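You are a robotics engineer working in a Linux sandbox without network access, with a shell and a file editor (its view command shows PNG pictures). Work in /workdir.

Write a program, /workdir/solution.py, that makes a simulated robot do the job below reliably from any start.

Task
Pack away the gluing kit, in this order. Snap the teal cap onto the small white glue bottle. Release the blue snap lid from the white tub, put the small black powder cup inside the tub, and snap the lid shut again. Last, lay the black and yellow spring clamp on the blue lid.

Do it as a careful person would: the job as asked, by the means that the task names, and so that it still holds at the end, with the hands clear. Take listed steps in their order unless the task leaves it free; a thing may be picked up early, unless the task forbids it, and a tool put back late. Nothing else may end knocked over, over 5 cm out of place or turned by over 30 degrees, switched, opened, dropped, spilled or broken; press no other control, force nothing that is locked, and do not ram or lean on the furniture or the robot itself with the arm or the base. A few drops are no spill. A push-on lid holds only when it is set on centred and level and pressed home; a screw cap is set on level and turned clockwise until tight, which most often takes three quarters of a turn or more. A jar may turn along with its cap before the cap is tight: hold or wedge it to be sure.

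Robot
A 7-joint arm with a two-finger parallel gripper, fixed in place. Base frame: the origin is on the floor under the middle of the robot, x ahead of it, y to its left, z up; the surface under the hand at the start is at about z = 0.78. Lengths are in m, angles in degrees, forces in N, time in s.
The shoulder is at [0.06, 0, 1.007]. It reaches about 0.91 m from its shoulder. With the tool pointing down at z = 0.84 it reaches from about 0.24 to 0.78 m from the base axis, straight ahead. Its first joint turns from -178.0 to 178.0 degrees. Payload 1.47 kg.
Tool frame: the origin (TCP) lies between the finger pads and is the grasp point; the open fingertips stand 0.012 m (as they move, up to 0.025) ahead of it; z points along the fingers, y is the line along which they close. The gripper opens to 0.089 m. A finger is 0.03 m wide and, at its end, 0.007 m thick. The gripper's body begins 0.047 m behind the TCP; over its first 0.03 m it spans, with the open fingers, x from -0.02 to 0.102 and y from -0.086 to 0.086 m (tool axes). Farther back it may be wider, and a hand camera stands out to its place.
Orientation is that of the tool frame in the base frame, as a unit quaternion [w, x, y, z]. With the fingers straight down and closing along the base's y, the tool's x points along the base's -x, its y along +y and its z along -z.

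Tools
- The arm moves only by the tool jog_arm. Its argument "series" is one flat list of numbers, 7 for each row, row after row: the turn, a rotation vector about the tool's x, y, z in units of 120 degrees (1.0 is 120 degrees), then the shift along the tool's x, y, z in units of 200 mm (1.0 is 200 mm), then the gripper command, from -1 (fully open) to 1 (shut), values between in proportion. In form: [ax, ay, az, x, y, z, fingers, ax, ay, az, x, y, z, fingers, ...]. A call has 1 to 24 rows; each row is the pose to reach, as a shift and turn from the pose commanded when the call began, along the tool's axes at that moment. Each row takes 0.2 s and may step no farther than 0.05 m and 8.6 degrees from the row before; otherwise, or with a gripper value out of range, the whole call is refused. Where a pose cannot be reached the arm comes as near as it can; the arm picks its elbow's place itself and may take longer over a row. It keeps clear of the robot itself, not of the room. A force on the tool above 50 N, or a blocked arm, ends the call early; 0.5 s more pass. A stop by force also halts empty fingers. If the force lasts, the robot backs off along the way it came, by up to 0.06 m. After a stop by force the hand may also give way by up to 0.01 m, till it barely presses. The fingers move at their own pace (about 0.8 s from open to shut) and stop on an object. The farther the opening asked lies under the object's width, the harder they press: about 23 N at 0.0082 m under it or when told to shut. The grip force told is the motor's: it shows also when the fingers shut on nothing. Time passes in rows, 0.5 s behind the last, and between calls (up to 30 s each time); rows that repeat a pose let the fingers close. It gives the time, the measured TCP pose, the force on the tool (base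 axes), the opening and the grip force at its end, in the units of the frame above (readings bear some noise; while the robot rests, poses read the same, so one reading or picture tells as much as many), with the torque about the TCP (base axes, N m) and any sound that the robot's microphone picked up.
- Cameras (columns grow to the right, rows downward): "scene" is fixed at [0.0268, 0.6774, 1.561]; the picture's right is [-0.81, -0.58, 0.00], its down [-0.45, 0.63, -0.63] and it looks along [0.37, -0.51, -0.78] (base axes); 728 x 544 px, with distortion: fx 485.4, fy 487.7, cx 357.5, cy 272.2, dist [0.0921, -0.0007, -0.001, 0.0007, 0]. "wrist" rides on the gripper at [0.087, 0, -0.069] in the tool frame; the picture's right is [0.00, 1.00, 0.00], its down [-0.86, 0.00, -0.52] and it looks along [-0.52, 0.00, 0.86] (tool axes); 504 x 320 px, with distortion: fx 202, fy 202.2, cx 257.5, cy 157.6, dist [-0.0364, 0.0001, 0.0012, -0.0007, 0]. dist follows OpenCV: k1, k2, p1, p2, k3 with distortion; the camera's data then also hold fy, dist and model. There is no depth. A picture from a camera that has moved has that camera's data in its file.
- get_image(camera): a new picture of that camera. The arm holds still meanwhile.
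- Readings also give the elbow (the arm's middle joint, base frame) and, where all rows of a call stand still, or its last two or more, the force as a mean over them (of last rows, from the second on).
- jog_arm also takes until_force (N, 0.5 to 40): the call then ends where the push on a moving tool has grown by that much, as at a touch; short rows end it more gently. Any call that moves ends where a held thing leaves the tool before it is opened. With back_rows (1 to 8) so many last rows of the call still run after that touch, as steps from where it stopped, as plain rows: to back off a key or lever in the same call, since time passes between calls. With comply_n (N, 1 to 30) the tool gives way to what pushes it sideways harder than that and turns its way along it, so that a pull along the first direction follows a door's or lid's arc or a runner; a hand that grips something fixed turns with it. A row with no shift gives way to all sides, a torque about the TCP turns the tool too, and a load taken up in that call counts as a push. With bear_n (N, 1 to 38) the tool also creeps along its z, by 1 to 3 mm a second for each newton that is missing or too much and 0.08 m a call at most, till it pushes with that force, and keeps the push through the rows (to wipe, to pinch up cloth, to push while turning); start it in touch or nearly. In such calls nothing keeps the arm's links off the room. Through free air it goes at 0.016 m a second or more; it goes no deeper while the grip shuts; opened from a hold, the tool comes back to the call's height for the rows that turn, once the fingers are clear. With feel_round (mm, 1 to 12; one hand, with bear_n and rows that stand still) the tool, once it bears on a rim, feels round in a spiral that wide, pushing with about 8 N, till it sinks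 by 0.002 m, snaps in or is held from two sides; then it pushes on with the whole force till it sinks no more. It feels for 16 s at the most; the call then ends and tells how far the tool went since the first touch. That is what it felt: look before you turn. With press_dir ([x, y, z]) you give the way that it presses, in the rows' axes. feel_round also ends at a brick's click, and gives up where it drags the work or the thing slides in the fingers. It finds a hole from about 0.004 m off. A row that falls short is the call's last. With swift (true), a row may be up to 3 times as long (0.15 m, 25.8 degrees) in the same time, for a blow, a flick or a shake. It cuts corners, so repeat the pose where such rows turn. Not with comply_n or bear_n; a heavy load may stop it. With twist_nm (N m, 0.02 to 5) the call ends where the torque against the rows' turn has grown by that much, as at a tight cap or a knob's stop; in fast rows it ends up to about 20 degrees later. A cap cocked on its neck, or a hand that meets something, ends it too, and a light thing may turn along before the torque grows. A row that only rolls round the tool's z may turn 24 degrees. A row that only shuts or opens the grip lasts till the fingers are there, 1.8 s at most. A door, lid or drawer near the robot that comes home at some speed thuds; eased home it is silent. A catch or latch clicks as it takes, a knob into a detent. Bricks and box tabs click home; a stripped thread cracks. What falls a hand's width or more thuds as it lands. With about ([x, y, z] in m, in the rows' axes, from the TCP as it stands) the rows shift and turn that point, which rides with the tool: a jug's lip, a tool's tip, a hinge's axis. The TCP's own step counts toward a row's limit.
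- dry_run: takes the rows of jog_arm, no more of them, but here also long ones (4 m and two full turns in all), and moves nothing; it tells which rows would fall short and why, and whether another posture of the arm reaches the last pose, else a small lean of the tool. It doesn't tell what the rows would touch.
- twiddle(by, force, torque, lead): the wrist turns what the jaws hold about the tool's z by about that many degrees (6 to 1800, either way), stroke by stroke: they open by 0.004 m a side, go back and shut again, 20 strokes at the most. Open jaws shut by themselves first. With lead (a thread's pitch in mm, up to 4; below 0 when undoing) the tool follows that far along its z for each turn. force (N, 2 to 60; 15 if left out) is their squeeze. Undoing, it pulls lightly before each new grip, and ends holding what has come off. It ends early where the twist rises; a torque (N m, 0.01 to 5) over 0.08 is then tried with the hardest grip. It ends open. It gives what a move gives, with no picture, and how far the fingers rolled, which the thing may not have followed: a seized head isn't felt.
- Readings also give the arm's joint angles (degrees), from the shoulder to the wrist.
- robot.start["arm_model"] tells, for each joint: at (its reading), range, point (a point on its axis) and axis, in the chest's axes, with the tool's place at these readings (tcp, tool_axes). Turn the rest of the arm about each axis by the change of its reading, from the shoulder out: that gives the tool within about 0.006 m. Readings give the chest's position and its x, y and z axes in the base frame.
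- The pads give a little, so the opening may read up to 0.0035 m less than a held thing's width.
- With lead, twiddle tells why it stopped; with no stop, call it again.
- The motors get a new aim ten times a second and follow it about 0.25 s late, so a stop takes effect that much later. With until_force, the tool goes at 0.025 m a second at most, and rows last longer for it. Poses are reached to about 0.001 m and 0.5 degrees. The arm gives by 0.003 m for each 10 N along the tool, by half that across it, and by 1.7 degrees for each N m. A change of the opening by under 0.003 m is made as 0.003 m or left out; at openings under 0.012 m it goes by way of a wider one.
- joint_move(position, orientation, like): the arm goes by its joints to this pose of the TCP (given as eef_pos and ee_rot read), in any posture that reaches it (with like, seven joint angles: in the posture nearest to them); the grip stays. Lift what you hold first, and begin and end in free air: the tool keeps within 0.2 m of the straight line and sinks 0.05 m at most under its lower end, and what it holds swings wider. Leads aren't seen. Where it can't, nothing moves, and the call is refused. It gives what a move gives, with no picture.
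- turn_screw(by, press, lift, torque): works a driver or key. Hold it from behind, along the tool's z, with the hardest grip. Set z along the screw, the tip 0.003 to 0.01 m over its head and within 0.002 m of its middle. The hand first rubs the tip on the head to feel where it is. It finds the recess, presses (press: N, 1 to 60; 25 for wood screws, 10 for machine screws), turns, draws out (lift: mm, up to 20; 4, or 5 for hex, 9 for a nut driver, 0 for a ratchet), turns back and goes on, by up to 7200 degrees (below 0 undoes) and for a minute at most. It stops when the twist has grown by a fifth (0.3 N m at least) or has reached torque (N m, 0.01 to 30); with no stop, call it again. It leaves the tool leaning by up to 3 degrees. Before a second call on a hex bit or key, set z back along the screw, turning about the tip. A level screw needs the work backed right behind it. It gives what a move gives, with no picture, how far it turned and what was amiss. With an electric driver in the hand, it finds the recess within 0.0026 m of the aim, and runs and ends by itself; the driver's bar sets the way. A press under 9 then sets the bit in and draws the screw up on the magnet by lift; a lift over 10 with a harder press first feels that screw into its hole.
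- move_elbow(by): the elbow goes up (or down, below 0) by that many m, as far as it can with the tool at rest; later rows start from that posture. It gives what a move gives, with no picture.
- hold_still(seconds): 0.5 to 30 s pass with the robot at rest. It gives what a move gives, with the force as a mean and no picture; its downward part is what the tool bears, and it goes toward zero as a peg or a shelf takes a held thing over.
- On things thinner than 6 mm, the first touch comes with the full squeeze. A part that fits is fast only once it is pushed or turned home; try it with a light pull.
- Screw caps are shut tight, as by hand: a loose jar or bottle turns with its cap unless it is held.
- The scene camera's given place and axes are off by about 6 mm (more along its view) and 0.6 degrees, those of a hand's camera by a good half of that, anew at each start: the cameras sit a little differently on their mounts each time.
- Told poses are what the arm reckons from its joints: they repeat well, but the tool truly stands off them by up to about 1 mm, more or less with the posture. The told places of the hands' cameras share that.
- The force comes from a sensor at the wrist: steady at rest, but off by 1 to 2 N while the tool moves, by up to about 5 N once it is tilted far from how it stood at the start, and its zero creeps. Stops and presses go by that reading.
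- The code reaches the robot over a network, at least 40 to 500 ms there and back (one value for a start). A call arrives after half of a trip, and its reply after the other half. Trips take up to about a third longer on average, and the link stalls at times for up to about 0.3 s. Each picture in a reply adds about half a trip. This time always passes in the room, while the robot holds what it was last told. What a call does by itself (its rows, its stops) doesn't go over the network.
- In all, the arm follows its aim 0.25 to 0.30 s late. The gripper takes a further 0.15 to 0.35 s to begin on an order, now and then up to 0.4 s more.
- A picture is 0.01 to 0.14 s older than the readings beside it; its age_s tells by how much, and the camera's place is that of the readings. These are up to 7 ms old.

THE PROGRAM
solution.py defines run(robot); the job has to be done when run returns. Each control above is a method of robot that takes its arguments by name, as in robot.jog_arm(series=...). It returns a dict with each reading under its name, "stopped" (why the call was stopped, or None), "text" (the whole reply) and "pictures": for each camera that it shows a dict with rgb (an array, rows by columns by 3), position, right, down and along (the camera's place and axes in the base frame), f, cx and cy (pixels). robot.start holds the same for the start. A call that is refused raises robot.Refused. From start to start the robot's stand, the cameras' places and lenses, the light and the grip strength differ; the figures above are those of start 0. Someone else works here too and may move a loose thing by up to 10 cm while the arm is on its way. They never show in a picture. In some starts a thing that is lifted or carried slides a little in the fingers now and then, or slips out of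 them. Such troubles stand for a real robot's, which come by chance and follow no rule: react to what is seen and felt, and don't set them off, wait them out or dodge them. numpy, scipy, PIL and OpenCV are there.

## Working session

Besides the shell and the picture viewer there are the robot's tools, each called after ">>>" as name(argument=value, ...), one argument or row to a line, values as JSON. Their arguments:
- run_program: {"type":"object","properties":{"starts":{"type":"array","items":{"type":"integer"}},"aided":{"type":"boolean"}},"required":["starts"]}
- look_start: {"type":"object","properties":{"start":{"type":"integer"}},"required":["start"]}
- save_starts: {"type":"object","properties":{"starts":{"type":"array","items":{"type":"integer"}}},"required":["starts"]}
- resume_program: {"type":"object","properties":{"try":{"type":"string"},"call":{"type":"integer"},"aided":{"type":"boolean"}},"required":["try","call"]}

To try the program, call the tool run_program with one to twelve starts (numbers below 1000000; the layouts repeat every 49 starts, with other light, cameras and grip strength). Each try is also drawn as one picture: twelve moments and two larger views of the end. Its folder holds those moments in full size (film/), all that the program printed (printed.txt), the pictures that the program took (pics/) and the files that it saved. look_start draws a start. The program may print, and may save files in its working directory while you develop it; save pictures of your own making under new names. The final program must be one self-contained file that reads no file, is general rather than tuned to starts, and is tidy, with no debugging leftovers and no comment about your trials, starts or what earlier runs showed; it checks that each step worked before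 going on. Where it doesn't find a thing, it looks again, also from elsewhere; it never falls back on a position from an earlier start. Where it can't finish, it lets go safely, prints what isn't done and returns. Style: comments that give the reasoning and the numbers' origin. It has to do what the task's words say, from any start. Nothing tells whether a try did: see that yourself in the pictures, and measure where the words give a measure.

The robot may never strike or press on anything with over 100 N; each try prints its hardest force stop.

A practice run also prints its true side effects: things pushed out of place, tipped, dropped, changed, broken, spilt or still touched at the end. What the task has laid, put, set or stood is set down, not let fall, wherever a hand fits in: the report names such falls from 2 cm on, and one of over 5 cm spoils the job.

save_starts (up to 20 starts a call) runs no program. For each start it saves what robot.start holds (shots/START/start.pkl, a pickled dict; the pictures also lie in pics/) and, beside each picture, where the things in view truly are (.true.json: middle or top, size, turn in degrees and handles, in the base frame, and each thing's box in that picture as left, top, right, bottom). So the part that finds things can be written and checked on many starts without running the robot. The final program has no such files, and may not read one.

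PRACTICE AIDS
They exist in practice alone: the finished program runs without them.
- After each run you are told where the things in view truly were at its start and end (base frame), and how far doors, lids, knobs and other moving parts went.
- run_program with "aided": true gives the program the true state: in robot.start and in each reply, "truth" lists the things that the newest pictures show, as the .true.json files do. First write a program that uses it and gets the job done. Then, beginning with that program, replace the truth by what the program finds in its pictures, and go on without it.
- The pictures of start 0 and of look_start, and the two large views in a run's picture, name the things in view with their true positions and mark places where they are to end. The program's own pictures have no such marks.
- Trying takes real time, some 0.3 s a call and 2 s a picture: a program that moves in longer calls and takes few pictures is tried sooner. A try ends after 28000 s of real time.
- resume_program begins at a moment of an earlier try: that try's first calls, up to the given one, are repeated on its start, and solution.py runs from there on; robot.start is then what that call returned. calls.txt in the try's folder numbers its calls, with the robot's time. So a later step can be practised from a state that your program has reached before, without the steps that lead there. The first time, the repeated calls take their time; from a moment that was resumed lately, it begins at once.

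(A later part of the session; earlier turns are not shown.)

```bash
cd /workdir && cat src/b_see.py
```

```text
# -------------------------------------------------------------------------------- the things

def turned(*profiles):
    """The convex parts of a round thing as point clouds, from profiles of (radius, height)."""
    angles = np.linspace(0, 2 * np.pi, 48, endpoint=False)
    return [np.array([(r * np.cos(a), r * np.sin(a), z) for r, z in profile for a in angles]) / 1000
            for profile in profiles]


def slabs(*plans, low=4, high=22):
    """Convex parts with upright sides, from their plans (x, y), each with its mirror image."""
    return [np.array([(x, side * y, z) for x, y in plan for z in (low, high)]) / 1000
            for plan in plans for side in ((1, -1) if min(y for _, y in plan) > 0 else (1,))]


# How a change of colour from outside a thing to inside it tells of its edge.
def bluer(change):
    return change[..., 2] - change[..., 0]


def yellower(change):
    return change[..., 1] - change[..., 2]


def darker(change):
    return -change[..., 0]


def unlike(change):
    return np.linalg.norm(change, axis=-1)


class Thing:
    """parts: the shapes whose outline is fitted, measured in close pictures; rest: what else
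    takes up room. levels: the heights above the table where it may rest. colour: what the parts
    must show, if anything. least: the score that a fit needs. A sharp outline gives 0.6 to 0.9,
    white or yellow on light wood 0.4 to 0.6, and chance under 0.4, or under 0.2 with a colour."""

    def __init__(self, name, parts, contrast, colour=None, levels=(0,), least=0.45, rest=(), slack=(0, 0, 0, 0)):
        self.name, self.parts, self.contrast, self.colour = name, parts, contrast, colour
        self.levels, self.least = levels, least
        self.body = parts + list(rest)
        self.slack = (0.01, 0.01, *slack)       # how far a fit may move each number of a guessed pose
        # Corners, the middles of the edges and inner points stand for it where room is reckoned.
        points = np.vstack([(part + other) / 2 for part in self.body
                            for other in (part, np.roll(part, 2, 0), part.mean(0))])
        self.cloud = np.unique((points / 0.006).round(), axis=0) * 0.006


# Heights above the table, as felt with the fingertips.
CAP_SEAT, CAP_TOP = 0.067, 0.0954       # the cap's mouth and top, while it sits loose on the bottle
LID_SEAT, LID_TOP = 0.063, 0.073        # the underside and top of the shut lid
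LID_LOOSE = 0.0012                      # what it stands higher until it is pressed home
TUB_FLOOR = 0.009                       # the top of the powder in the tub
LID_RADIUS = 0.045

CAP = Thing("teal cap", turned([(5.7, 0), (4.6, 26), (3.1, 27.5)]), darker, "teal", (0, CAP_SEAT))
BOTTLE = Thing("glue bottle", turned([(13.2, 0), (14.2, 1.5), (14.2, 44), (12.6, 50), (8, 55)],
                                     [(8, 54), (8, 63.7), (4, 65.7)], [(3.8, 65.7), (1.1, 84.8)]), unlike, least=0.38)
LID = Thing("blue lid", turned([(44.9, 1), (44.9, 8.3), (43.4, 10)]), bluer, "blue", (LID_SEAT, 0),
            slack=(0.004, 0.05, 0.05, 0))
TUB = Thing("white tub", turned([(37.9, 0), (42.3, 68.5)]), unlike, least=0.42)
CUP = Thing("powder cup", turned([(29.8, 0), (32, 32)]), darker)
# The clamp's x points from its handles to its jaws. Its parts are the yellow sleeves and pads.
CLAMP = Thing("spring clamp", slabs([(-72, 34), (-72, 44), (-30, 42), (-30, 31)],
                                    [(58, -7.5), (58, 7.5), (76, 7.5), (76, -7.5)]),
              yellower, "yellow", (0, LID_TOP), least=0.3, slack=(0, 0, 0, 0.1),
              rest=slabs([(-72, 31), (-72, 45), (5, 28), (5, 11)],
                         [(-8, -28), (-8, 28), (45, 27), (66, 13), (66, -13), (45, -27)]))


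# ------------------------------------------------------------------------------------ seeing

def ramp(value, none, full):
    return np.clip((value - none) / (full - none), 0, 1)


def sample(image, pixels):
    """An image's values between its pixels; 0 outside it."""
    flat = pixels.reshape(-1, pixels.shape[-2], 2).astype(np.float32)
    return cv2.remap(image, flat, None, cv2.INTER_LINEAR).reshape(pixels.shape[:-1] + image.shape[2:])


class View:
    """An undistorted picture with its camera. mount is the camera's shift and turn from where it
    is said to be; all views of one camera share it, and so gain by a later calibration."""

    def __init__(self, picture, mount):
        self.mount = mount
        self.origin = np.array(picture["position"])
        self.axes = np.array([picture[name] for name in ("right", "down", "along")])
        self.focus = np.array([picture["f"], picture["fy"]])
        self.middle = np.array([picture["cx"], picture["cy"]])
        lens = np.array([[picture["f"], 0, picture["cx"]], [0, picture["fy"], picture["cy"]], [0, 0, 1]])
        rgb = cv2.undistort(picture["rgb"].astype(np.float32), lens, np.array(picture["dist"]))
        self.rgb = cv2.GaussianBlur(rgb, (0, 0), 0.6)
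        self.open = np.zeros(rgb.shape[:2], np.float32)     # 1 where the picture can be used
        self.open[3:-3, 3:-3] = 1
        # The edges' direction as a doubled angle, so that dark-to-light and light-to-dark agree.
        # Its length nears 1 above 5 grey levels a pixel, which wood grain and noise stay under.
        across, down = (cv2.Sobel(self.rgb, cv2.CV_32F, *order) / 8 for order in ((1, 0), (0, 1)))
        energy = (across ** 2 + down ** 2).sum(2, keepdims=True) + 5.0 ** 2
        self.edge = np.dstack([(across ** 2 - down ** 2).sum(2), 2 * (across * down).sum(2)]) / energy
        # Colours as log ratios, which brightness doesn't change; a cast shifts them by some 0.08.
        red, green, blue = np.log(self.rgb + 10).transpose(2, 0, 1)
        self.colour = dict(
            blue=ramp(blue - red, 0.05, 0.25) * ramp(blue - green, 0, 0.06),
            teal=ramp(green - red, 0, 0.2) * ramp(blue - green, 0.14, 0.06) * ramp(blue - green, -0.4, -0.3),
            yellow=ramp(green - blue, 0.35, 0.55) * ramp(red - green, 0.3, 0.2))

    def camera(self):
        """The camera's true axes (as rows) and place."""
        axes = Rotation.from_rotvec(self.mount[3:]).as_matrix() @ self.axes
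        return axes, self.origin + self.mount[:3] @ axes

    def project(self, points):
        axes, origin = self.camera()
        local = (points - origin) @ axes.T
        return self.middle + self.focus * local[..., :2] / np.maximum(local[..., 2:], 0.005)

    def on_level(self, pixels, z):
        axes, origin = self.camera()
        rays = (pixels - self.middle) / self.focus @ axes[:2] + axes[2]
        return origin + rays * ((z - origin[2]) / np.minimum(rays[:, 2], -0.05))[:, None]

    def hide(self, points, margin):
        hull = cv2.convexHull(np.clip(self.project(points), -5000, 5000).round().astype(np.int32))
        cv2.fillConvexPoly(self.open, hull, 0)
        cv2.polylines(self.open, [hull], True, 0, 2 * margin)

    def spots(self, colour, count):
        """The middles of the largest patches of a colour."""
        _, _, stats, middles = cv2.connectedComponentsWithStats(np.uint8(self.colour[colour] * self.open > 0.5))
        areas = stats[1:, cv2.CC_STAT_AREA]
        return middles[1:][[i for i in np.argsort(-areas)[:count] if areas[i] > 12]]

    def outline(self, parts, pose, count):
        """Evenly spread points on a thing's outline and halfway in from them (both in its own
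        frame), and the outline's outward normals in the picture."""
        rims = []
        for part in parts:
            pixels = self.project(posed(part, pose))
            corners = cv2.convexHull(pixels.astype(np.float32), returnPoints=False)[:, 0]
            sides = np.roll(pixels[corners], -1, 0) - pixels[corners]
            lengths = np.linalg.norm(sides, axis=1) + 1e-9
            normals = sides[:, ::-1] * [1, -1] / lengths[:, None]
            rims.append((part[corners], lengths, normals, (pixels[corners] * normals).sum(1)))
        spacing = sum(rim[1].sum() for rim in rims) / count
        found = []
        for part, rim in zip(parts, rims):
            corners, lengths, normals, _ = rim
            ends = np.cumsum(lengths)
            way = np.arange(0, ends[-1], spacing)
            side = np.searchsorted(ends, way)
            share = ((ends[side] - way) / lengths[side])[:, None]
            points = corners[side] * share + np.roll(corners, -1, 0)[side] * (1 - share)
            outside = np.ones(len(points), bool)
            for other in rims:
                if other is not rim:
                    outside &= (self.project(posed(points, pose)) @ other[2].T - other[3]).max(1) > 0.5
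            found.append(np.hstack([points, (points + part.mean(0)) / 2, normals[side]])[outside])
        return np.hsplit(np.vstack(found), [3, 6])

    def likeness(self, thing, pose, shifts):
        """For each shift of the pose: the share of the outline that has an edge along it, the
        share of the inside that has the thing's colour, and the share that is in sight."""
        if np.any(np.abs(self.project(pose[:3]) - self.middle) > self.middle + 60):
            return np.zeros((3, len(shifts)))
        points, inner, normals = self.outline(thing.parts, pose, 60)
        pixels = self.project(posed(points, pose) + shifts[:, None])
        seen = sample(self.open, pixels)
        doubled = np.stack([normals[:, 0] ** 2 - normals[:, 1] ** 2, 2 * normals[:, 0] * normals[:, 1]], 1)
        edged = (sample(self.edge, pixels) * doubled).sum(2)
        tinted = 1
        if thing.colour:
            tinted = sample(self.colour[thing.colour], self.project(posed(inner, pose) + shifts[:, None]))
        return np.array([edged * seen, tinted * seen, seen]).mean(2)

    def confirms(self, thing, pose, steady):
        """Whether a thing's outline is there, and fits no better anywhere within 20 mm. Colour
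        is left out, since glare may take it from one side. Of a thing that was twice found at one
        place less is asked: a shadow's edge may fit better, or what is held may cover it."""
        shifts = np.mgrid[-13:14, -13:14, :1].reshape(3, -1).T * 0.0015
        edged, _, seen = self.likeness(thing, pose, np.vstack([STILL, shifts]))
        fit = edged / (seen + 0.15)
        if seen[0] < 0.1:
            return steady
        return edged[0] > 0.25 * seen[0] and (steady or fit[0] > 0.75 * fit.max())

    def edges(self, thing, pose, reach):
        """Outline points, their normals, and the edges found within reach (pixels) of them."""
        points, _, normals = self.outline(thing.parts, pose, 90)
        pixels = self.project(posed(points, pose))
        steps = np.arange(-reach - 1, reach + 1.1, 0.5)
        lines = pixels[:, None] + steps[:, None] * normals[:, None]
        colours = sample(self.rgb, lines)
        slope = thing.contrast(colours[:, :-2] - colours[:, 2:]) * (sample(self.open, lines[:, 1:-1]) > 0.5)
        before, peak, after = slope[:, :-2], slope[:, 1:-1], slope[:, 2:]
        strength = np.where((peak >= before) & (peak > after) & (before * after > 0) & (peak > 3), peak, 0)
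        if thing.colour:        # with its colour on the outer side too, it is only where a shaded flank begins
            strength *= sample(self.colour[thing.colour], lines[:, 2:-2] + 2 * normals[:, None]) < 0.7
        # A faint edge close by beats a strong one farther off. A parabola gives the exact place.
        best = np.arange(len(points)), np.argmax(np.sqrt(strength) * np.exp(-0.5 * (steps[2:-2] / reach) ** 2), 1)
        bend = np.maximum((2 * peak - before - after)[best], 1e-3)
        offset = steps[best[1] + 2] + 0.25 * (after - before)[best] / bend
        good = (strength[best] > 0) & (sample(self.open, pixels[None])[0] > 0.5)
        return points[good], normals[good], (pixels + offset[:, None] * normals)[good]


def scores(views, thing, pose, shifts=STILL[None]):
    """How well all views together bear a pose out, from 0 to 1. What is barely in sight counts
    for little, and a good third of the inside has to show the thing's colour."""
    edged, tinted, seen = sum(view.likeness(thing, pose, shifts) for view in views)
    return edged / (seen + 0.15) * ramp(tinted / (seen + 1e-6), 0.05, 0.35)


def refine(views, thing, pose, slack, mount_slack=(0,) * 6, reaches=(4, 3, 2)):
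    """Move a pose until its outline lies on the edges. slack says by how much each of its six
    numbers may be off; with mount_slack the camera's mount is corrected along with it."""
    mount = views[0].mount
    spread = np.array([*slack, *mount_slack])
    free = spread > 0
    prior = np.array([*pose, *mount])
    state, values = prior.copy(), np.zeros(free.sum())

    def cost(values, matches, noise):
        state[free] = prior[free] + values * spread[free]
        mount[:] = state[6:]
        miss = np.concatenate([((view.project(posed(points, state)) - pixels) * normals).sum(1)
                               for view, (points, normals, pixels) in zip(views, matches)]) / noise
        # Cauchy's loss, so that edges of shadows and print don't pull.
        return np.concatenate([np.sign(miss) * np.sqrt(np.log1p(miss ** 2)), values * 1.5])

    for reach in reaches:
        matches = [view.edges(thing, state, reach) for view in views]
        values = least_squares(cost, values, args=(matches, reach / 4), ftol=1e-4).x
        cost(values, matches, 1)
    return state[:6]


def sweep(views, thing, pose, radius):
    """Slide a pose over its level in steps of 1.5 pixels; the best (score, pose) of each patch."""
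    step = 1.5 * min(np.linalg.norm(view.origin - pose[:3]) / view.focus[0] for view in views)
    shifts = np.mgrid[-8:8, -8:8, :1].reshape(3, -1).T * step
    patches = np.mgrid[-30:31, -30:31, :1].reshape(3, -1).T * step * 16
    found = []
    for patch in patches[np.linalg.norm(patches, axis=1) < radius + 8 * step]:
        there = pose + [*patch, 0, 0, 0]
        score = scores(views, thing, there, shifts)
        found.append((score.max(), there + [*shifts[score.argmax()], 0, 0, 0]))
    return found


def nudged(views, thing, pose):
    """The best (score, pose) within 6 mm of a guess."""
    shifts = np.mgrid[-3:4, -3:4, :1].reshape(3, -1).T * 0.002
    score = scores(views, thing, pose, shifts)
    return score.max(), pose + [*shifts[score.argmax()], 0, 0, 0]


def clamp_guesses(views, z):
    """Poses of the clamp on a level, from pairs of yellow spots that lie as two of its parts do."""
    marks = [part.mean(0) for part in CLAMP.parts]
    found = []
    for view in views:
        for a, b in permutations(view.on_level(view.spots("yellow", 8), z + 0.015), 2):
            for mark_a, mark_b in ((marks[0], marks[1]), (marks[0], marks[2]), (marks[1], marks[2])):
                if abs(apart(a, b) - apart(mark_a, mark_b)) < 0.012:
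                    pose = upright(STILL, bearing(b - a) - bearing(mark_b - mark_a))
                    pose[:3] = at((a + b) / 2 - posed((mark_a + mark_b) / 2, pose), z)
                    found.append(nudged(views, CLAMP, pose))
    return found


def tilted_lid_guesses(views, table):
    """Poses around the largest blue spot of each view: askew on the tub's rim, where one side
    stands a skirt's depth higher, or with one edge on the table."""
    leaning = [(tilt, LID_RADIUS * np.sin(np.radians(tilt)) + 0.003) for tilt in (12, 25, 40, 52, 64, 76)]
    found = []
    for view in views:
        for tilt, height in [(10, LID_TOP), *leaning]:
            for middle in view.on_level(view.spots("blue", 1), table + height):
                for yaw in range(0, 360, 20):
                    pose = np.array([*STILL, *heading(yaw) * np.radians(tilt)])
                    pose[:3] = middle - posed([0, 0, 0.005], pose)
                    found.append(nudged(views, LID, pose))
    return found


def best_fit(views, thing, guesses):
    """Refine the most promising guesses; the best (score, pose), or (0, None)."""
    best = sorted(guesses, key=lambda guess: -guess[0])[:5]
    poses = [refine(views, thing, pose, thing.slack) for score, pose in best if score > 0.1]
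    return max(((scores(views, thing, pose)[0], pose) for pose in poses), key=lambda fit: fit[0], default=(0, None))


def search(views, thing, near, radius):
    """The best (score, pose) of a thing around a place on the table, in each way it may rest."""
    if thing is CLAMP:
        guesses = [guess for level in thing.levels for guess in clamp_guesses(views, near[2] + level)]
        return best_fit(views, thing, guesses)
    few = views[::2] if len(views) > 2 else views
    guesses = [guess for level in thing.levels for guess in sweep(few, thing, upright(near + UP * level), radius)]
    fit = best_fit(views, thing, guesses)
    if thing is CAP and fit[0] < 0.6:       # it may lie on its side, its axis 5.5 mm up
        lying = [np.array([*(near + UP * 0.0055), *heading(yaw) * np.radians(92)]) for yaw in range(0, 360, 15)]
        fit = best_fit(views, thing, guesses + [guess for pose in lying for guess in sweep(few, thing, pose, radius)])
    if thing is LID and fit[0] < 0.7:       # it may have fallen askew; so free a fit gets 0.55 by chance
        tilted = best_fit(views, thing, tilted_lid_guesses(few, near[2]))
        fit = tilted if tilted[0] > max(fit[0], 0.6) else fit
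    return fit


def relief(views, table):
    """Points in space on the sharp edges of a row of overlapping views. For each height in turn
    the neighbours are laid over a view; an edge is at the height where both of them match it."""
    greys = [np.log(view.rgb.mean(2) + 10) for view in views]
    details = [grey - cv2.GaussianBlur(grey, (0, 0), 3) for grey in greys]
    heights = table + np.arange(-0.04, 0.2, 0.004)
    square = np.float32([[150, 60], [350, 60], [350, 200], [150, 200]])
    points = []
    for i, view in list(enumerate(views))[1:-1]:
        rows, columns = np.nonzero(np.linalg.norm(view.edge, axis=2) * cv2.erode(view.open, np.ones((9, 9))) > 0.7)
        misfit = np.zeros((len(heights), len(rows)))
        for level, z in enumerate(heights):
            for j in (i - 1, i + 1):
                warp = cv2.getPerspectiveTransform(np.float32(views[j].project(view.on_level(square, z))), square)
                laid = cv2.warpPerspective(details[j] * views[j].open, warp, view.open.shape[::-1])
                differ, total = (cv2.blur(image, (9, 9))[rows, columns] for image in
                                 (np.abs(details[i] - laid), np.abs(details[i]) + np.abs(laid)))
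                misfit[level] += differ / (total + 1e-3) / 2        # 0 if alike, about 0.7 by chance
        best = misfit.argmin(0)
        rival = np.where(np.abs(heights[:, None] - heights[best]) > 0.015, misfit, 1).min(0)
        sure = (misfit.min(0) < np.minimum(0.35, 0.75 * rival)) & (best > 0) & (best < len(heights) - 1)
        points.append(view.on_level(np.stack([columns, rows], 1)[sure], heights[best[sure]]))
    points = np.vstack(points)
    crowded = cKDTree(points).query_ball_point(points, 0.012, return_length=True) > 12      # lone points are mismatches
    return np.unique((points[crowded] / 0.006).round(), axis=0) * 0.006
```

```bash
cd /workdir && sed -n 1,330p src/c_job.py
```

```text
# ----------------------------------------------------------------------------------- the job

# How a thing is held: the opening that the fingers come and go with, the opening that holds it,
# and the TCP's height above the table while it is carried, which just clears where it goes to.
Hold = namedtuple("Hold", "loose firm carry")
BY_SIDES = Hold(0.04, 0, 0.135)             # the cap
BY_CHORD = Hold(WIDE, 0.083, 0.11)          # the lid, 1 mm wider than the hand opens; gently, lest it shoot out
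FROM_INSIDE = Hold(0.022, 0.036, 0.128)     # the cup, which leaves no room for fingers beside it in the tub
BY_BOTH_ARMS = Hold(0.075, 0, 0.125)        # the clamp, 58 mm across
BY_ONE_ARM = Hold(0.034, 0, 0.125)          # the clamp, where it lies close to something; 16 mm across

SHUT_TIP = 0.0242       # how far the shut fingertips stand below the TCP
LOOK_HEIGHT = 0.16      # the TCP above the table for a close look
ROOMY = 0.02            # more room than this around the hand is of no further use
TRIES = 12


class Job:
    """A stance is the hand's (place, yaw, pitch)."""

    def __init__(self, robot):
        self.robot, self.arm = robot, Arm(robot)
        self.mount = np.zeros(6)
        self.table = ROUGH_TABLE
        self.middle = azimuth(self.arm.p)       # of the work, seen from the shoulder
        self.poses = {}                         # where each thing was last seen or put
        self.views = {}                         # the close views in which it was last measured
        self.lost = []                          # things that have to be searched for anew
        self.marks = np.zeros((0, 3))           # points on the edges of all other things
        self.ground = None                      # the outline around the places where the kit stood
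        self.held = None
        self.hold = None                        # how it is held
        self.seat = None                        # its pose in the tool frame
        self.home = None                        # the stance in which it is put back after a setback
        self.way_out = None                     # while the hand is at a thing: (opening, place) to leave with
        self.tries = 0                          # failed tries of the present step
        self.regrips = 0                        # failed grips on the lid

    def raised(self, thing):
        """Whether a thing rests on another rather than on the table."""
        return self.poses[thing][2] > self.table + 0.05

    def kit_points(self, *but):
        clouds = [posed(thing.cloud, pose) for thing, pose in self.poses.items() if thing not in but]
        return np.vstack([np.zeros((0, 3)), *clouds])

    # Looking

    def look(self):
        arm = self.arm
        view = View(self.robot.get_image(camera="wrist")["pictures"]["wrist"], self.mount)
        for block in hand_blocks(arm.width):    # until it is calibrated, the camera may be 12 pixels off
            view.hide(arm.p + block @ arm.axes.T, 2 if self.mount.any() else 12)
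        if self.held:
            self.check_grip(view)
        return view

    def check_grip(self, view):
        """Make sure that the thing is still held, follow it if it slides, and mask it out."""
        arm, thing = self.arm, self.held
        if thing is not CUP and not arm.pinching():
            raise Slip(f"the {thing.name} is no longer in the fingers")
        pose = reframed(self.seat, arm.axes, arm.p)
        slides = [STILL] + [way * far for way in (heading(arm.yaw), -UP) for far in (0.004, 0.008)]
        slack = 0.003, 0.003, 0.002, 0.04, 0.04, 0
        fits = [refine([view], thing, pose + [*slide, 0, 0, 0], slack) for slide in slides]
        score, fit = max(((scores([view], thing, fit)[0], fit) for fit in fits), key=lambda fit: fit[0])
        if thing is CUP and score < 0.2:                        # an empty hand scores under 0.1
            raise Setback("the powder cup is not to be seen on the fingers")
        if score > scores([view], thing, pose)[0] + 0.2:        # a slide of 4 mm costs about 0.4
            pose, self.seat = fit, arm.in_hand(fit)
        for part in thing.body:
            view.hide(posed(part, pose), 4)

    def survey(self, aside=0):
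        """Seven overlapping views straight down, along an arc around the shoulder: over the work,
        or so many degrees to one side of it and coming back toward it."""
        turns = self.middle + aside + np.arange(39, -40, -13) * (-1 if aside < 0 else 1)
        self.go_round(turns[0])
        self.arm.opening, views = 0, []                 # shut fingers hide the least
        for i, turn in enumerate(turns):
            self.arm.move(at(SHOULDER, self.table + 0.3) + heading(turn) * (0.44, 0.5)[i % 2], turn + 180, -31)
            views.append(self.look())
        return views

    def spot(self, views, thing, near, radius):
        """Search some views for a thing and note its pose; tells whether it is there."""
        score, pose = search(views, thing, at(near, self.table), radius)
        if score < thing.least:
            return False
        if thing is LID and TUB in self.poses and pose[2] < self.table + 0.03 and apart(pose, self.poses[TUB]) < 0.06:
            return False        # in bluish light the open tub can pass for a lid that lies where it stands
        self.poses[thing] = pose
        return True

    def find(self, views=None):
        """Search for the lost things around the middle of the work, then to both sides of it."""
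        for aside in (0, 70, -70):
            if self.lost:
                with suppress(Setback, self.robot.Refused):     # a side that can't be reached is left out
                    views = views if views and not aside else self.survey(aside)
                    near = at(SHOULDER, 0) + heading(self.middle + aside) * 0.47
                    self.lost = [thing for thing in self.lost if not self.spot(views, thing, near, 0.5)]
        if self.lost:
            raise Setback(f"the {self.lost[0].name} is nowhere to be seen")

    def mark_others(self, views):
        marks = relief(views, self.table)
        self.marks = marks[cKDTree(self.kit_points()[:, :2]).query(marks[:, :2])[0] > 0.015]

    def look_round(self):
        """Take stock of the table anew, since something may have been moved into the way."""
        views = self.survey()
        for thing, pose in list(self.poses.items()):
            if scores(views, thing, pose)[0] < thing.least:
                self.spot(views, thing, pose, 0.13)
        self.mark_others(views)
        self.find(views)

    def locate(self, thing):
        """Measure a thing's pose in two close views. If it isn't near where it was (others move
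        things by up to 0.1 m), look from higher up and from other sides. With something in the
        hand, the views lie farther apart to see past it."""
        height, ahead, aside = (0.135, 0, 0.08) if self.held else (LOOK_HEIGHT, 0.04, 0.04)
        for rise, turn in ((0, 0), (0.1, 0), (0.1, 110), (0.1, -110), (0, 60)):
            for _ in range(3):
                last = at(self.poses[thing], self.table)
                yaw = azimuth(last) + 180 + turn
                views = self.views[thing] = []
                for side in sorted((-aside, aside), key=lambda side: side * heading(yaw + 90) @ (last - self.arm.p)):
                    self.travel(last + UP * (height + rise) + heading(yaw) * ahead + heading(yaw + 90) * side, yaw, 0)
                    views.append(self.look())
                if not self.spot(views, thing, last, 0.13 + rise):
                    break
                if apart(self.poses[thing], last) < 0.025 and not rise:
                    return
                rise = 0
        self.lost.append(thing)
        raise Setback(f"the {thing.name} is not where it was")

    def cup_in_tub(self):
        """The tub's floor is dark either way, but the black cup also hides the lower part of the
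        far wall. Against the top of that wall it reads about 0.15 with the cup and 0.7 without."""
        def brightness(view, z):
            tub = self.poses[TUB][:3]
            far = bearing(tub - view.camera()[1])
            arc = np.array([tub + heading(far + turn) * 0.038 + UP * z for turn in range(-40, 41, 5)])
            return np.median(sample(view.rgb, view.project(arc)))

        self.locate(TUB)
        return np.mean([brightness(view, 0.026) / brightness(view, 0.06) for view in self.views[TUB]]) < 0.38

    def clamp_on_lid(self):
        self.locate(CLAMP)
        return self.raised(CLAMP) and apart(self.poses[CLAMP], self.poses[LID]) < 0.015

    # Getting about

    def standing_marks(self):
        return self.marks[self.marks[:, 2] > self.table + 0.012]        # lower ones are flat things and shadows

    def obstacles(self, *but):
        """All that stands on the table, filled in down to it."""
        tops = np.vstack([self.standing_marks(), self.kit_points(self.held, *but)])
        return cKDTree(np.vstack([tops - UP * drop for drop in np.arange(0, 0.15, 0.015)]))

    def room(self, obstacles, stances):
        """The least gap that the hand and what it holds leave to the obstacles."""
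        balls = hand_balls(self.arm.opening)
        if self.held:
            balls = np.vstack([balls, np.pad(posed(self.held.cloud, self.seat), ((0, 0), (0, 1)))])
        centres = np.array([p + balls[:, :3] @ attitude(yaw, pitch).T for p, yaw, pitch in stances])
        return min(ROOMY, (obstacles.query(centres, distance_upper_bound=0.1)[0] - balls[:, 3]).min())

    def travel(self, p, yaw, pitch):
        """Go up as far as the things on the way call for, across, and down under guard."""
        arm, obstacles = self.arm, self.obstacles()
        course, z = arm.course(p, yaw, pitch, 0.015), max(arm.p[2], p[2])
        while z < self.table + 0.3 and self.room(obstacles, [(at(row, z), *row[3:5]) for row in course]) < 0.012:
            z += 0.01
        step = 0.025 if self.held else 0.04
        arm.rise(z, step=step)
        arm.move(drawn_in(at(p, z)), yaw, pitch, step)
        if z > p[2] + 0.002:
            arm.slide(p, yaw, pitch, force=6, step=0.01)

    def go_round(self, goal):
        """Swing to an azimuth in the plain posture; high up, since the joints' way may sag by
        50 mm, and in stages, since it has to keep near the straight line."""
        self.arm.rise(self.table + 0.32)
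        start = azimuth(self.arm.p)
        for turn in np.linspace(start, goal, 2 + int(abs(goal - start) / 75))[1:]:
            self.arm.swing(at(SHOULDER, self.table + 0.32) + heading(turn) * 0.44, turn + 180)

    def any_yaw(self, pose):
        """Facing the robot if there is room, else turned from there; a new try begins on another
        side. The lid's rim sits well in the pads every sixteenth of a turn and badly in between,
        so the yaws keep to such steps, and all shift when the lid has sat badly."""
        yaws = np.arange(0, 360, 22.5) + (0, 11, 5, 17)[self.regrips % 4]
        return np.roll(sorted(yaws, key=lambda yaw: heading(yaw) @ heading(azimuth(pose)))[:12], -3 * (self.tries % 3))

    def uphill_yaws(self, pose):
        """A tilted thing is taken from its low side, with both fingers at one height."""
        return self.any_yaw(pose) if tilt_of(pose) < 6 else [uphill(pose) + turn for turn in (0, -8, 8)]

    def flat_yaws(self, pose):
        """A flat hand has to lie across the line from the shoulder: in line with it, the offset
        link of the wrist hangs down to the table."""
        first = -1 if self.tries % 2 else 1
        return [azimuth(pose) + 180 + side * turn for side in (first, -first) for turn in (70, 80, 60, 90, 100, 110)]

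    def approach(self, thing, way, yaws=None, ignore=()):
        """Bring the hand to its work on a thing. way(pose, yaw) gives the stances to go through;
        from the first of them the thing is looked at once more. yaws(pose) gives the yaws that
        will do, the best first; the roomiest in reach is taken. What a held thing is brought to
        has been measured before it was picked up, which will do unless there was a setback."""
        arm = self.arm
        for again in range(3):
            last = self.poses[thing]
            if again or self.tries or not self.held:
                self.locate(thing)
            pose, obstacles = self.poses[thing], self.obstacles(thing, *ignore)
            choices = sorted((yaws or self.any_yaw)(pose), key=lambda yaw: -self.room(obstacles, way(pose, yaw)))
            yaw = next((yaw for yaw in choices if arm.reaches(*way(pose, yaw)[-1])), None)
            if yaw is None:
                raise Setback(f"the {thing.name} is out of reach")
            self.travel(*way(pose, yaw)[0])
            view = self.look()
            pose = refine([*self.views[thing], view], thing, pose, thing.slack, reaches=(6, 3, 2))
            if view.confirms(thing, pose, steady=again and apart(pose, last) < 0.004):
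                break
        else:
            raise Setback(f"the {thing.name} doesn't stay put")
        self.poses[thing] = pose
        hover, *stances = way(pose, yaw)
        arm.move(*hover, within=0.001)
        self.way_out = arm.opening, hover[0]
        for stance in stances:
            arm.slide(*stance)

    def touch(self, z, tolerance, what):
        """Feel straight down for something that has to be met with the TCP at this height."""
        if not self.arm.feel(at(self.arm.p, z - tolerance), step=0.002) or self.arm.p[2] > z + tolerance:
            raise Setback(what + " is not at the height it should be")

    def leave(self):
        """Let go, and take the hand back the way it came and up."""
        arm, thing = self.arm, self.held
        opening, place = self.way_out
        if thing:
            self.poses[thing] = reframed(self.seat, arm.axes, arm.p)
            opening = self.hold.loose
            place = arm.p - heading(arm.yaw) * (0.014 if thing is LID else 0)       # off the chord
        self.held, self.way_out = None, (opening, place)
        if opening != arm.opening:
            arm.grip(opening)
        if thing is LID and arm.width > WIDE + 0.0002 and self.raised(LID):
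            # It is wedged in the open jaws. Pads that slide down it as they back off hold it on the rim:
            # at 3 to 1 the tub neither slides nor tips, and the lid bears 35 N when it is pressed home.
            arm.move(arm.p - UP * 0.015 - heading(arm.yaw) * 0.005, step=0.001, within=0.01, until_force=30)
        if apart(place, arm.p) > 0.004:
            with suppress(Setback):         # as far as it goes
                arm.move(at(place, arm.p[2]), step=0.007)
        arm.rise(self.table + LOOK_HEIGHT, step=0.02)
        self.way_out = None
        if thing is LID:
            arm.grip(self.hold.firm)
            if arm.pinching():              # only on the tub is there room to slide the pads off it
                self.held, self.home = LID, self.laying(self.poses[TUB], LID_SEAT + 0.004, arm.yaw)
                raise Setback("the lid has come along, wedged in the jaws")

    # Handling

    def grasp(self, thing, hold, way, yaws=None, ignore=()):
        self.hold, self.arm.opening = hold, hold.loose
        self.approach(thing, way, yaws, ignore)
        self.arm.grip(hold.firm)

    def lift(self, thing):
        arm = self.arm
        if thing is not CUP and not arm.pinching():
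            raise Setback(f"the fingers got no hold of the {thing.name}")
        self.held, self.seat, self.home = thing, arm.in_hand(self.poses[thing]), (arm.p, arm.yaw, arm.pitch)
        self.way_out = None
        arm.rise(self.table + self.hold.carry, step=0.015)
        self.look()

    def level_pitch(self):
        """The pitch at which the held thing is upright."""
        axis = axes_of(self.seat)[:, 2]
        return np.degrees(np.arctan2(-axis[0], -axis[2]))

    def laying(self, place, level, yaw, lean=0):
        """The stance that holds the held thing over a place, its underside at a level above the
        table, upright or leaning toward the camera."""
        pitch = self.level_pitch() + lean
        return at(place, self.table + level) - attitude(yaw, pitch) @ self.seat[:3], yaw, pitch

    def set_down(self, level, tolerance):
        """Lower the held thing, and let go only if it comes to rest at that level."""
        self.touch(self.laying(self.arm.p, level, self.arm.yaw)[0][2], tolerance, "the " + self.held.name)
        self.leave()

    def set_on(self, base, level, hover, tolerance, ignore=()):
        def way(pose, yaw):
            return [self.laying(pose, level + rise, yaw) for rise in (hover, tolerance + 0.004)]

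        self.approach(base, way, self.flat_yaws if self.level_pitch() < -45 else None, ignore)
        self.set_down(level, tolerance)

    def point_at(self, thing, height, ignore=()):
        """Bring the shut fingertips over a thing's middle, to a height above the table."""
        self.arm.opening = 0
        self.approach(thing, lambda pose, yaw: [(at(pose, self.table + height + SHUT_TIP), yaw, 0)], ignore=ignore)

    def tap(self, thing, top, tolerance, ignore=()):
        self.point_at(thing, top + tolerance + 0.012, ignore)
        self.touch(self.table + top + SHUT_TIP, tolerance, "the top of the " + thing.name)

    def press_home(self, thing, top, base):
        self.tap(thing, top, 0.003, [base])
        self.arm.press()
        self.leave()
        if self.arm.sound != "snap":
            raise Setback(f"the {thing.name} didn't snap on")

    def release_lid(self):
        """Clasp the tub from the side just under the lid's rim, then raise the back of the hand:
```

```bash
cd /workdir && sed -n 331,700p src/c_job.py
```

```text
        the fingers hold the tub down while their upper edges lever the rim up until it pops."""
        arm = self.arm

        def way(pose, yaw):
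            corner = at(pose, self.table + 0.0555) - heading(yaw) * 0.004     # of the fingertips
            p = corner - attitude(yaw, -78) @ [0.015, 0, 0.0145]
            return [(p + heading(yaw) * back, yaw, -78) for back in (0.075, 0)]

        arm.opening = WIDE
        self.approach(LID, way, self.flat_yaws, ignore=[TUB])
        arm.grip(0)
        if arm.width < 0.07:                # the tub is 80 mm wide there
            raise Setback("the fingers missed the tub")
        arm.lever(0, 6)
        for stroke in range(9):
            if arm.sound != "pop":
                arm.lever(2, max(6, 2 + 2 * stroke))
        if arm.sound != "pop":
            raise Setback("the lid didn't pop")
        arm.lever(8, 6)                     # so that the far side comes free, too
        self.leave()

    def pick_up_lid(self):
        """Come down beside the lid's middle, where it is narrower than the open hand, and push
        on until it is wedged in the jaws. At best its middle is then 23 mm from the TCP, and it
        can slide by 9 mm and still be held; where it only goes in to 26 mm, it tends to pop out."""
        def way(pose, yaw):
            z = max(pose[2] + 0.012, self.table + 0.0145)
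            return [(at(pose, z + rise) - heading(yaw) * back, yaw, 0)
                    for rise, back in ((0.04, 0.04), (0, 0.04), (0, 0.023))]

        self.grasp(LID, BY_CHORD, way, self.uphill_yaws, ignore=[TUB, CUP] if self.raised(LID) else [])
        self.poses[LID] = refine([self.look()], LID, self.poses[LID], (0.004, 0.004, 0, 0, 0, 0), reaches=(8, 4, 2))
        if not self.arm.pinching() or apart(self.poses[LID], self.arm.p) > 0.0255 + 0.0004 * self.tries:
            self.regrips += 1
            raise Setback("the lid doesn't sit deep enough in the jaws")
        self.lift(LID)

    def parking_stance(self, lean):
        """For the nearest free patch of table that the hand can come at from all sides. A table is
        convex, so a place between those where the kit stood is sure to be on it. Low marks are
        mostly shadows, so a patch that has some only counts as 10 mm tighter. A lid that leans
        gets its low edge 15 mm over the table, where that edge will be once it lies."""
        taken, marked = (cKDTree(np.vstack([self.kit_points(LID), marks])[:, :2])
                         for marks in (self.standing_marks(), self.marks))
        back, level = LID_RADIUS * (1 - np.cos(np.radians(lean))), LID_RADIUS * abs(np.sin(np.radians(lean))) + 0.015
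        obstacles, choices = self.obstacles(), []
        for radius, turn in product(np.arange(0.125, 0.26, 0.025), range(0, 360, 10)):
            place = self.poses[TUB][:3] + heading(turn) * radius
            gap = min(taken.query(place[:2])[0] - LID_RADIUS, cv2.pointPolygonTest(self.ground, tuple(place[:2]), True),
                      0.65 - apart(place, SHOULDER))
            doubt = 0.01 if marked.query(place[:2])[0] < LID_RADIUS else 0
            for yaw in self.flat_yaws(place) if self.level_pitch() + lean < -45 else self.any_yaw(place)[:5]:
                stance = self.laying(place - heading(yaw) * back, level, yaw, lean)
                if gap > 0 and (room := self.room(obstacles, [stance])) > 0:
                    choices.append((min(gap, room) - doubt, stance))
        for _, (p, yaw, pitch) in sorted(choices, key=lambda choice: -choice[0]):
            if all(self.arm.reaches(p + heading(yaw) * ahead, yaw, pitch) for ahead in {0, 3 * back}):
                return p, yaw, pitch
        raise Setback("there is no room to put the lid down")

    def park_lid(self):
        self.travel(*self.parking_stance(0))
        self.way_out = self.arm.opening, self.arm.p
        self.set_down(0, 0.007)

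    def pick_up_leaning_lid(self):
        """From above, until the fingertips are 8 mm short of its middle, as in the usual grip."""
        def way(pose, yaw):
            tilt = np.radians(tilt_of(pose))
            slope = heading(uphill(pose)) * np.cos(tilt) + UP * np.sin(tilt)
            p = posed([0, 0, 0.005], pose) + slope * (0.008 + 0.005 / np.tan(tilt)) + UP * tip_length(WIDE)
            return [(p + slope * back + UP * rise, yaw, 0) for rise, back in ((0.03, 0.02), (0, 0.02), (0, 0))]

        self.grasp(LID, BY_CHORD, way, self.uphill_yaws, ignore=[TUB])
        self.lift(LID)

    def tip_lid_over(self, pitch):
        """Stand the held lid on its edge and draw the hand along. The edge stays where it is, so the
        lid turns between the pads until it is sure to sink onto the side that the hand goes to."""
        arm = self.arm
        if pitch:                           # the wrist goes flat only from its plain posture
            self.travel(at(arm.p, self.table + LOOK_HEIGHT), azimuth(arm.p) + 180, 0)
        self.travel(*self.parking_stance(pitch - self.level_pitch()))
        arm.feel(arm.p - UP * 0.02, step=0.002)
        ahead = heading(arm.yaw)
        self.poses[LID] = upright(at(arm.p + ahead * 0.03, self.table))
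        self.held, self.way_out = None, (WIDE, arm.p + ahead * 0.06)
        with suppress(Slip):
            arm.bear_down([(STILL, ahead * 0.002 * row) for row in range(20)], 5)
        for _ in range(5):                  # it may stick between the open pads; a squeeze works it loose
            arm.grip(WIDE)
            arm.move(arm.p + ahead * 0.012)
            arm.grip(0)
            if not arm.pinching():
                break
        self.leave()

    def right_lid(self):
        """A lid that fell may lean on something or lie on its back. See to it that it lies on the
        tub, or flat on the table with its top up. On its back it is hollow, which a touch tells."""
        self.locate(LID)
        if self.raised(LID):
            return
        if tilt_of(self.poses[LID]) > 30:
            self.pick_up_leaning_lid()
            self.tip_lid_over(0)
        elif tilt_of(self.poses[LID]) > 6:
            self.pick_up_lid()
            self.park_lid()
        for _ in range(3):
            self.point_at(LID, 0.025)
            top_up = self.arm.feel(at(self.arm.p, self.table + 0.006 + SHUT_TIP), step=0.002)
            self.leave()
            if top_up:
                return
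            self.pick_up_lid()
            self.tip_lid_over(-80)
        raise Setback("the lid lies on its back")

    # The steps. Each can be begun anew from wherever a setback has left things.

    def find_kit(self):
        """Find the lid, feel the table's height on it, calibrate the camera on its rim, and
        then find the other things and whatever else is in the way."""
        arm = self.arm
        self.mount[:], self.table, self.poses = 0, ROUGH_TABLE, {}
        scene = View(self.robot.get_image(camera="scene")["pictures"]["scene"], np.zeros(6))
        if not self.tries and self.spot([scene], LID, at(SHOULDER, 0) + heading(self.middle) * 0.4, 0.6):
            self.middle = azimuth(self.poses[LID])
        views = self.survey()
        self.lost = [LID]
        self.find(views)
        if abs(azimuth(self.poses[LID]) - self.middle) > 20:
            self.middle = azimuth(self.poses[LID])
            views = self.survey()
        self.marks = relief(views, self.table)

        self.tap(LID, LID_TOP, 0.02)
        self.table = arm.p[2] - SHUT_TIP - LID_TOP
        self.leave()
        lid, close = upright(at(self.poses[LID], self.table + LID_SEAT)), []
        for turn, height, side in ((60, 0.13, 0.03), (140, 0.18, 0.03), (220, 0.13, -0.03), (300, 0.18, -0.03)):
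            yaw = azimuth(lid) + turn
            self.travel(at(lid, self.table + height) + heading(yaw) * 0.045 + heading(yaw + 90) * side, yaw, 0)
            close.append(self.look())
        # The mount is off by some 4 mm and 0.35 degrees. The far views join in once it is roughly known.
        slack = (0.01, 0.01, 0, 0, 0, 0), (0.004, 0.004, 0.004, 0.006, 0.006, 0.006)
        lid = refine(close, LID, lid, *slack, reaches=(16, 8, 4))
        lid = refine(close + views, LID, lid, *slack)
        if min(view.likeness(LID, lid, STILL[None])[0, 0] for view in close) < 0.3:
            raise Setback("the views of the lid don't agree")

        self.poses = {LID: lid, TUB: upright(at(lid, self.table))}
        self.lost = [CAP, BOTTLE, CUP, CLAMP]
        self.find(views)
        self.mark_others(views)
        self.ground = cv2.convexHull(np.float32(self.kit_points()[:, :2]))

    def cap_bottle(self):
        """Take the cap by its upper half; if it lies, across its middle with the top toward the
        camera, so that raising the camera stands it up."""
        def way(pose, yaw):
            p = at(posed([0, 0, 0.018], pose), pose[2] + (0.038 if tilt_of(pose) < 60 else 0.02))
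            return [(p + UP * rise, yaw, 0) for rise in (0.037, 0)]

        def yaws(pose):
            return self.any_yaw(pose) if tilt_of(pose) < 60 else [uphill(pose)]

        if self.arm.sound != "snap":
            self.locate(BOTTLE)
            self.grasp(CAP, BY_SIDES, way, yaws, ignore=[BOTTLE] if self.raised(CAP) else [])
            self.lift(CAP)
            self.set_on(BOTTLE, CAP_SEAT, hover=0.027, tolerance=0.004)
            self.press_home(CAP, CAP_TOP, BOTTLE)

    def open_tub(self):
        if self.tries:
            self.right_lid()
            if not self.raised(LID):
                return
        if self.arm.sound != "pop":
            self.release_lid()
        self.pick_up_lid()
        self.poses[TUB] = upright(at(self.poses[LID], self.table))
        self.park_lid()

    def stow_cup(self):
        def way(pose, yaw):     # the fingertips go 11 mm into the cup and stay above the powder
            return [(at(pose, self.table + z), yaw, 0) for z in (0.09, 0.0445)]

        if self.cup_in_tub() and self.tries:
            return
        self.grasp(CUP, FROM_INSIDE, way)
        self.lift(CUP)
        self.set_on(TUB, TUB_FLOOR, hover=0.072, tolerance=0.004)
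        if not self.cup_in_tub():
            raise Setback("the powder cup is not in the tub")

    def shut_tub(self):
        """The lid has only 1 mm of play over the rim. So its near edge is dipped 3 mm behind the
        rim and pushed forward, which draws the light tub into line. The push goes on while the far
        edge comes down, so that all of the play is on that side."""
        def way(pose, yaw):
            return [self.laying(pose[:3] + heading(yaw) * ahead, level, yaw, lean) for ahead, level, lean in
                    ((-0.004, 0.085, 8), (-0.004, 0.0725, 8), (0.001, 0.0725, 8), (0.005, 0.0665, 0))]

        if self.arm.sound != "snap":
            if self.tries:
                self.right_lid()
            self.pick_up_lid()
            self.approach(TUB, way, ignore=[CUP])
            self.set_down(LID_SEAT + LID_LOOSE, 0.003)
            self.press_home(LID, LID_TOP + LID_LOOSE, TUB)

    def lay_clamp(self):
        """Take the clamp across its arms, 20 mm ahead of its middle, where they are parallel. If
        that fails twice, take one arm behind the pivot, where each is splayed by 13 degrees."""
        hold, splays = (BY_BOTH_ARMS, [0]) if self.tries % 4 < 2 else (BY_ONE_ARM, [-13, 13])

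        def yaws(pose):
            along = [bearing(axes_of(pose)[:, 0]) + splay + back for splay in splays for back in (0, 180)]
            return sorted(along, key=lambda yaw: heading(yaw) @ heading(azimuth(pose)))

        def way(pose, yaw):
            x, y, _ = heading(yaw) @ axes_of(pose)
            spot = (0.02, 0) if hold is BY_BOTH_ARMS else (-0.027, -0.027 * np.sign(x * y))
            return [(posed([*spot, z], pose), yaw, 0) for z in (0.075, 0.026)]

        self.grasp(CLAMP, hold, way, yaws, ignore=[LID, TUB, CUP] if self.raised(CLAMP) else [])
        self.lift(CLAMP)
        self.set_on(LID, LID_TOP, hover=0.02, tolerance=0.01, ignore=[TUB, CUP])
        if not self.clamp_on_lid():
            raise Setback("the spring clamp doesn't lie on the lid")

    def withdraw(self):
        self.arm.opening = WIDE
        self.arm.rise(self.table + 0.25, pitch=0)

    # Setbacks

    def clear_hand(self):
        """Put back what is still held, and get away from the things."""
        arm = self.arm
        if self.held:
            p, yaw, pitch = self.home
            arm.rise(self.table + self.hold.carry, step=0.015)
            self.travel(p + UP * 0.025, yaw, pitch)
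            arm.feel(p - UP * 0.008)
            self.way_out = arm.opening, p
        if self.way_out:
            self.leave()

    def attempt(self, step):
        """Try a step until it works; tells whether it did."""
        for self.tries in range(TRIES):
            try:
                self.clear_hand()
                if step not in (self.find_kit, self.withdraw) and (self.lost or self.tries % 3 == 2):
                    self.look_round()
                step()
                return True
            except (Setback, self.robot.Refused) as setback:
                print("Setback:", setback)
                if isinstance(setback, Slip) and self.held:
                    self.poses[self.held] = upright(at(reframed(self.seat, self.arm.axes, self.arm.p), self.table))
                    self.held, self.way_out = None, (self.arm.opening, self.arm.p)
        return False


def run(robot):
    job = Job(robot)
    steps = [(job.find_kit, "find the kit"),
             (job.cap_bottle, "snap the cap onto the bottle"),
             (job.open_tub, "release the lid and take it off"),
             (job.stow_cup, "put the powder cup into the tub"),
             (job.shut_tub, "snap the lid shut"),
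             (job.lay_clamp, "lay the clamp on the lid")]
    while steps and job.attempt(steps[0][0]):
        steps.pop(0)
    job.attempt(job.withdraw)
    print("Not done: " + "; ".join(what for _, what in steps) if steps else "The gluing kit is packed away.")
```

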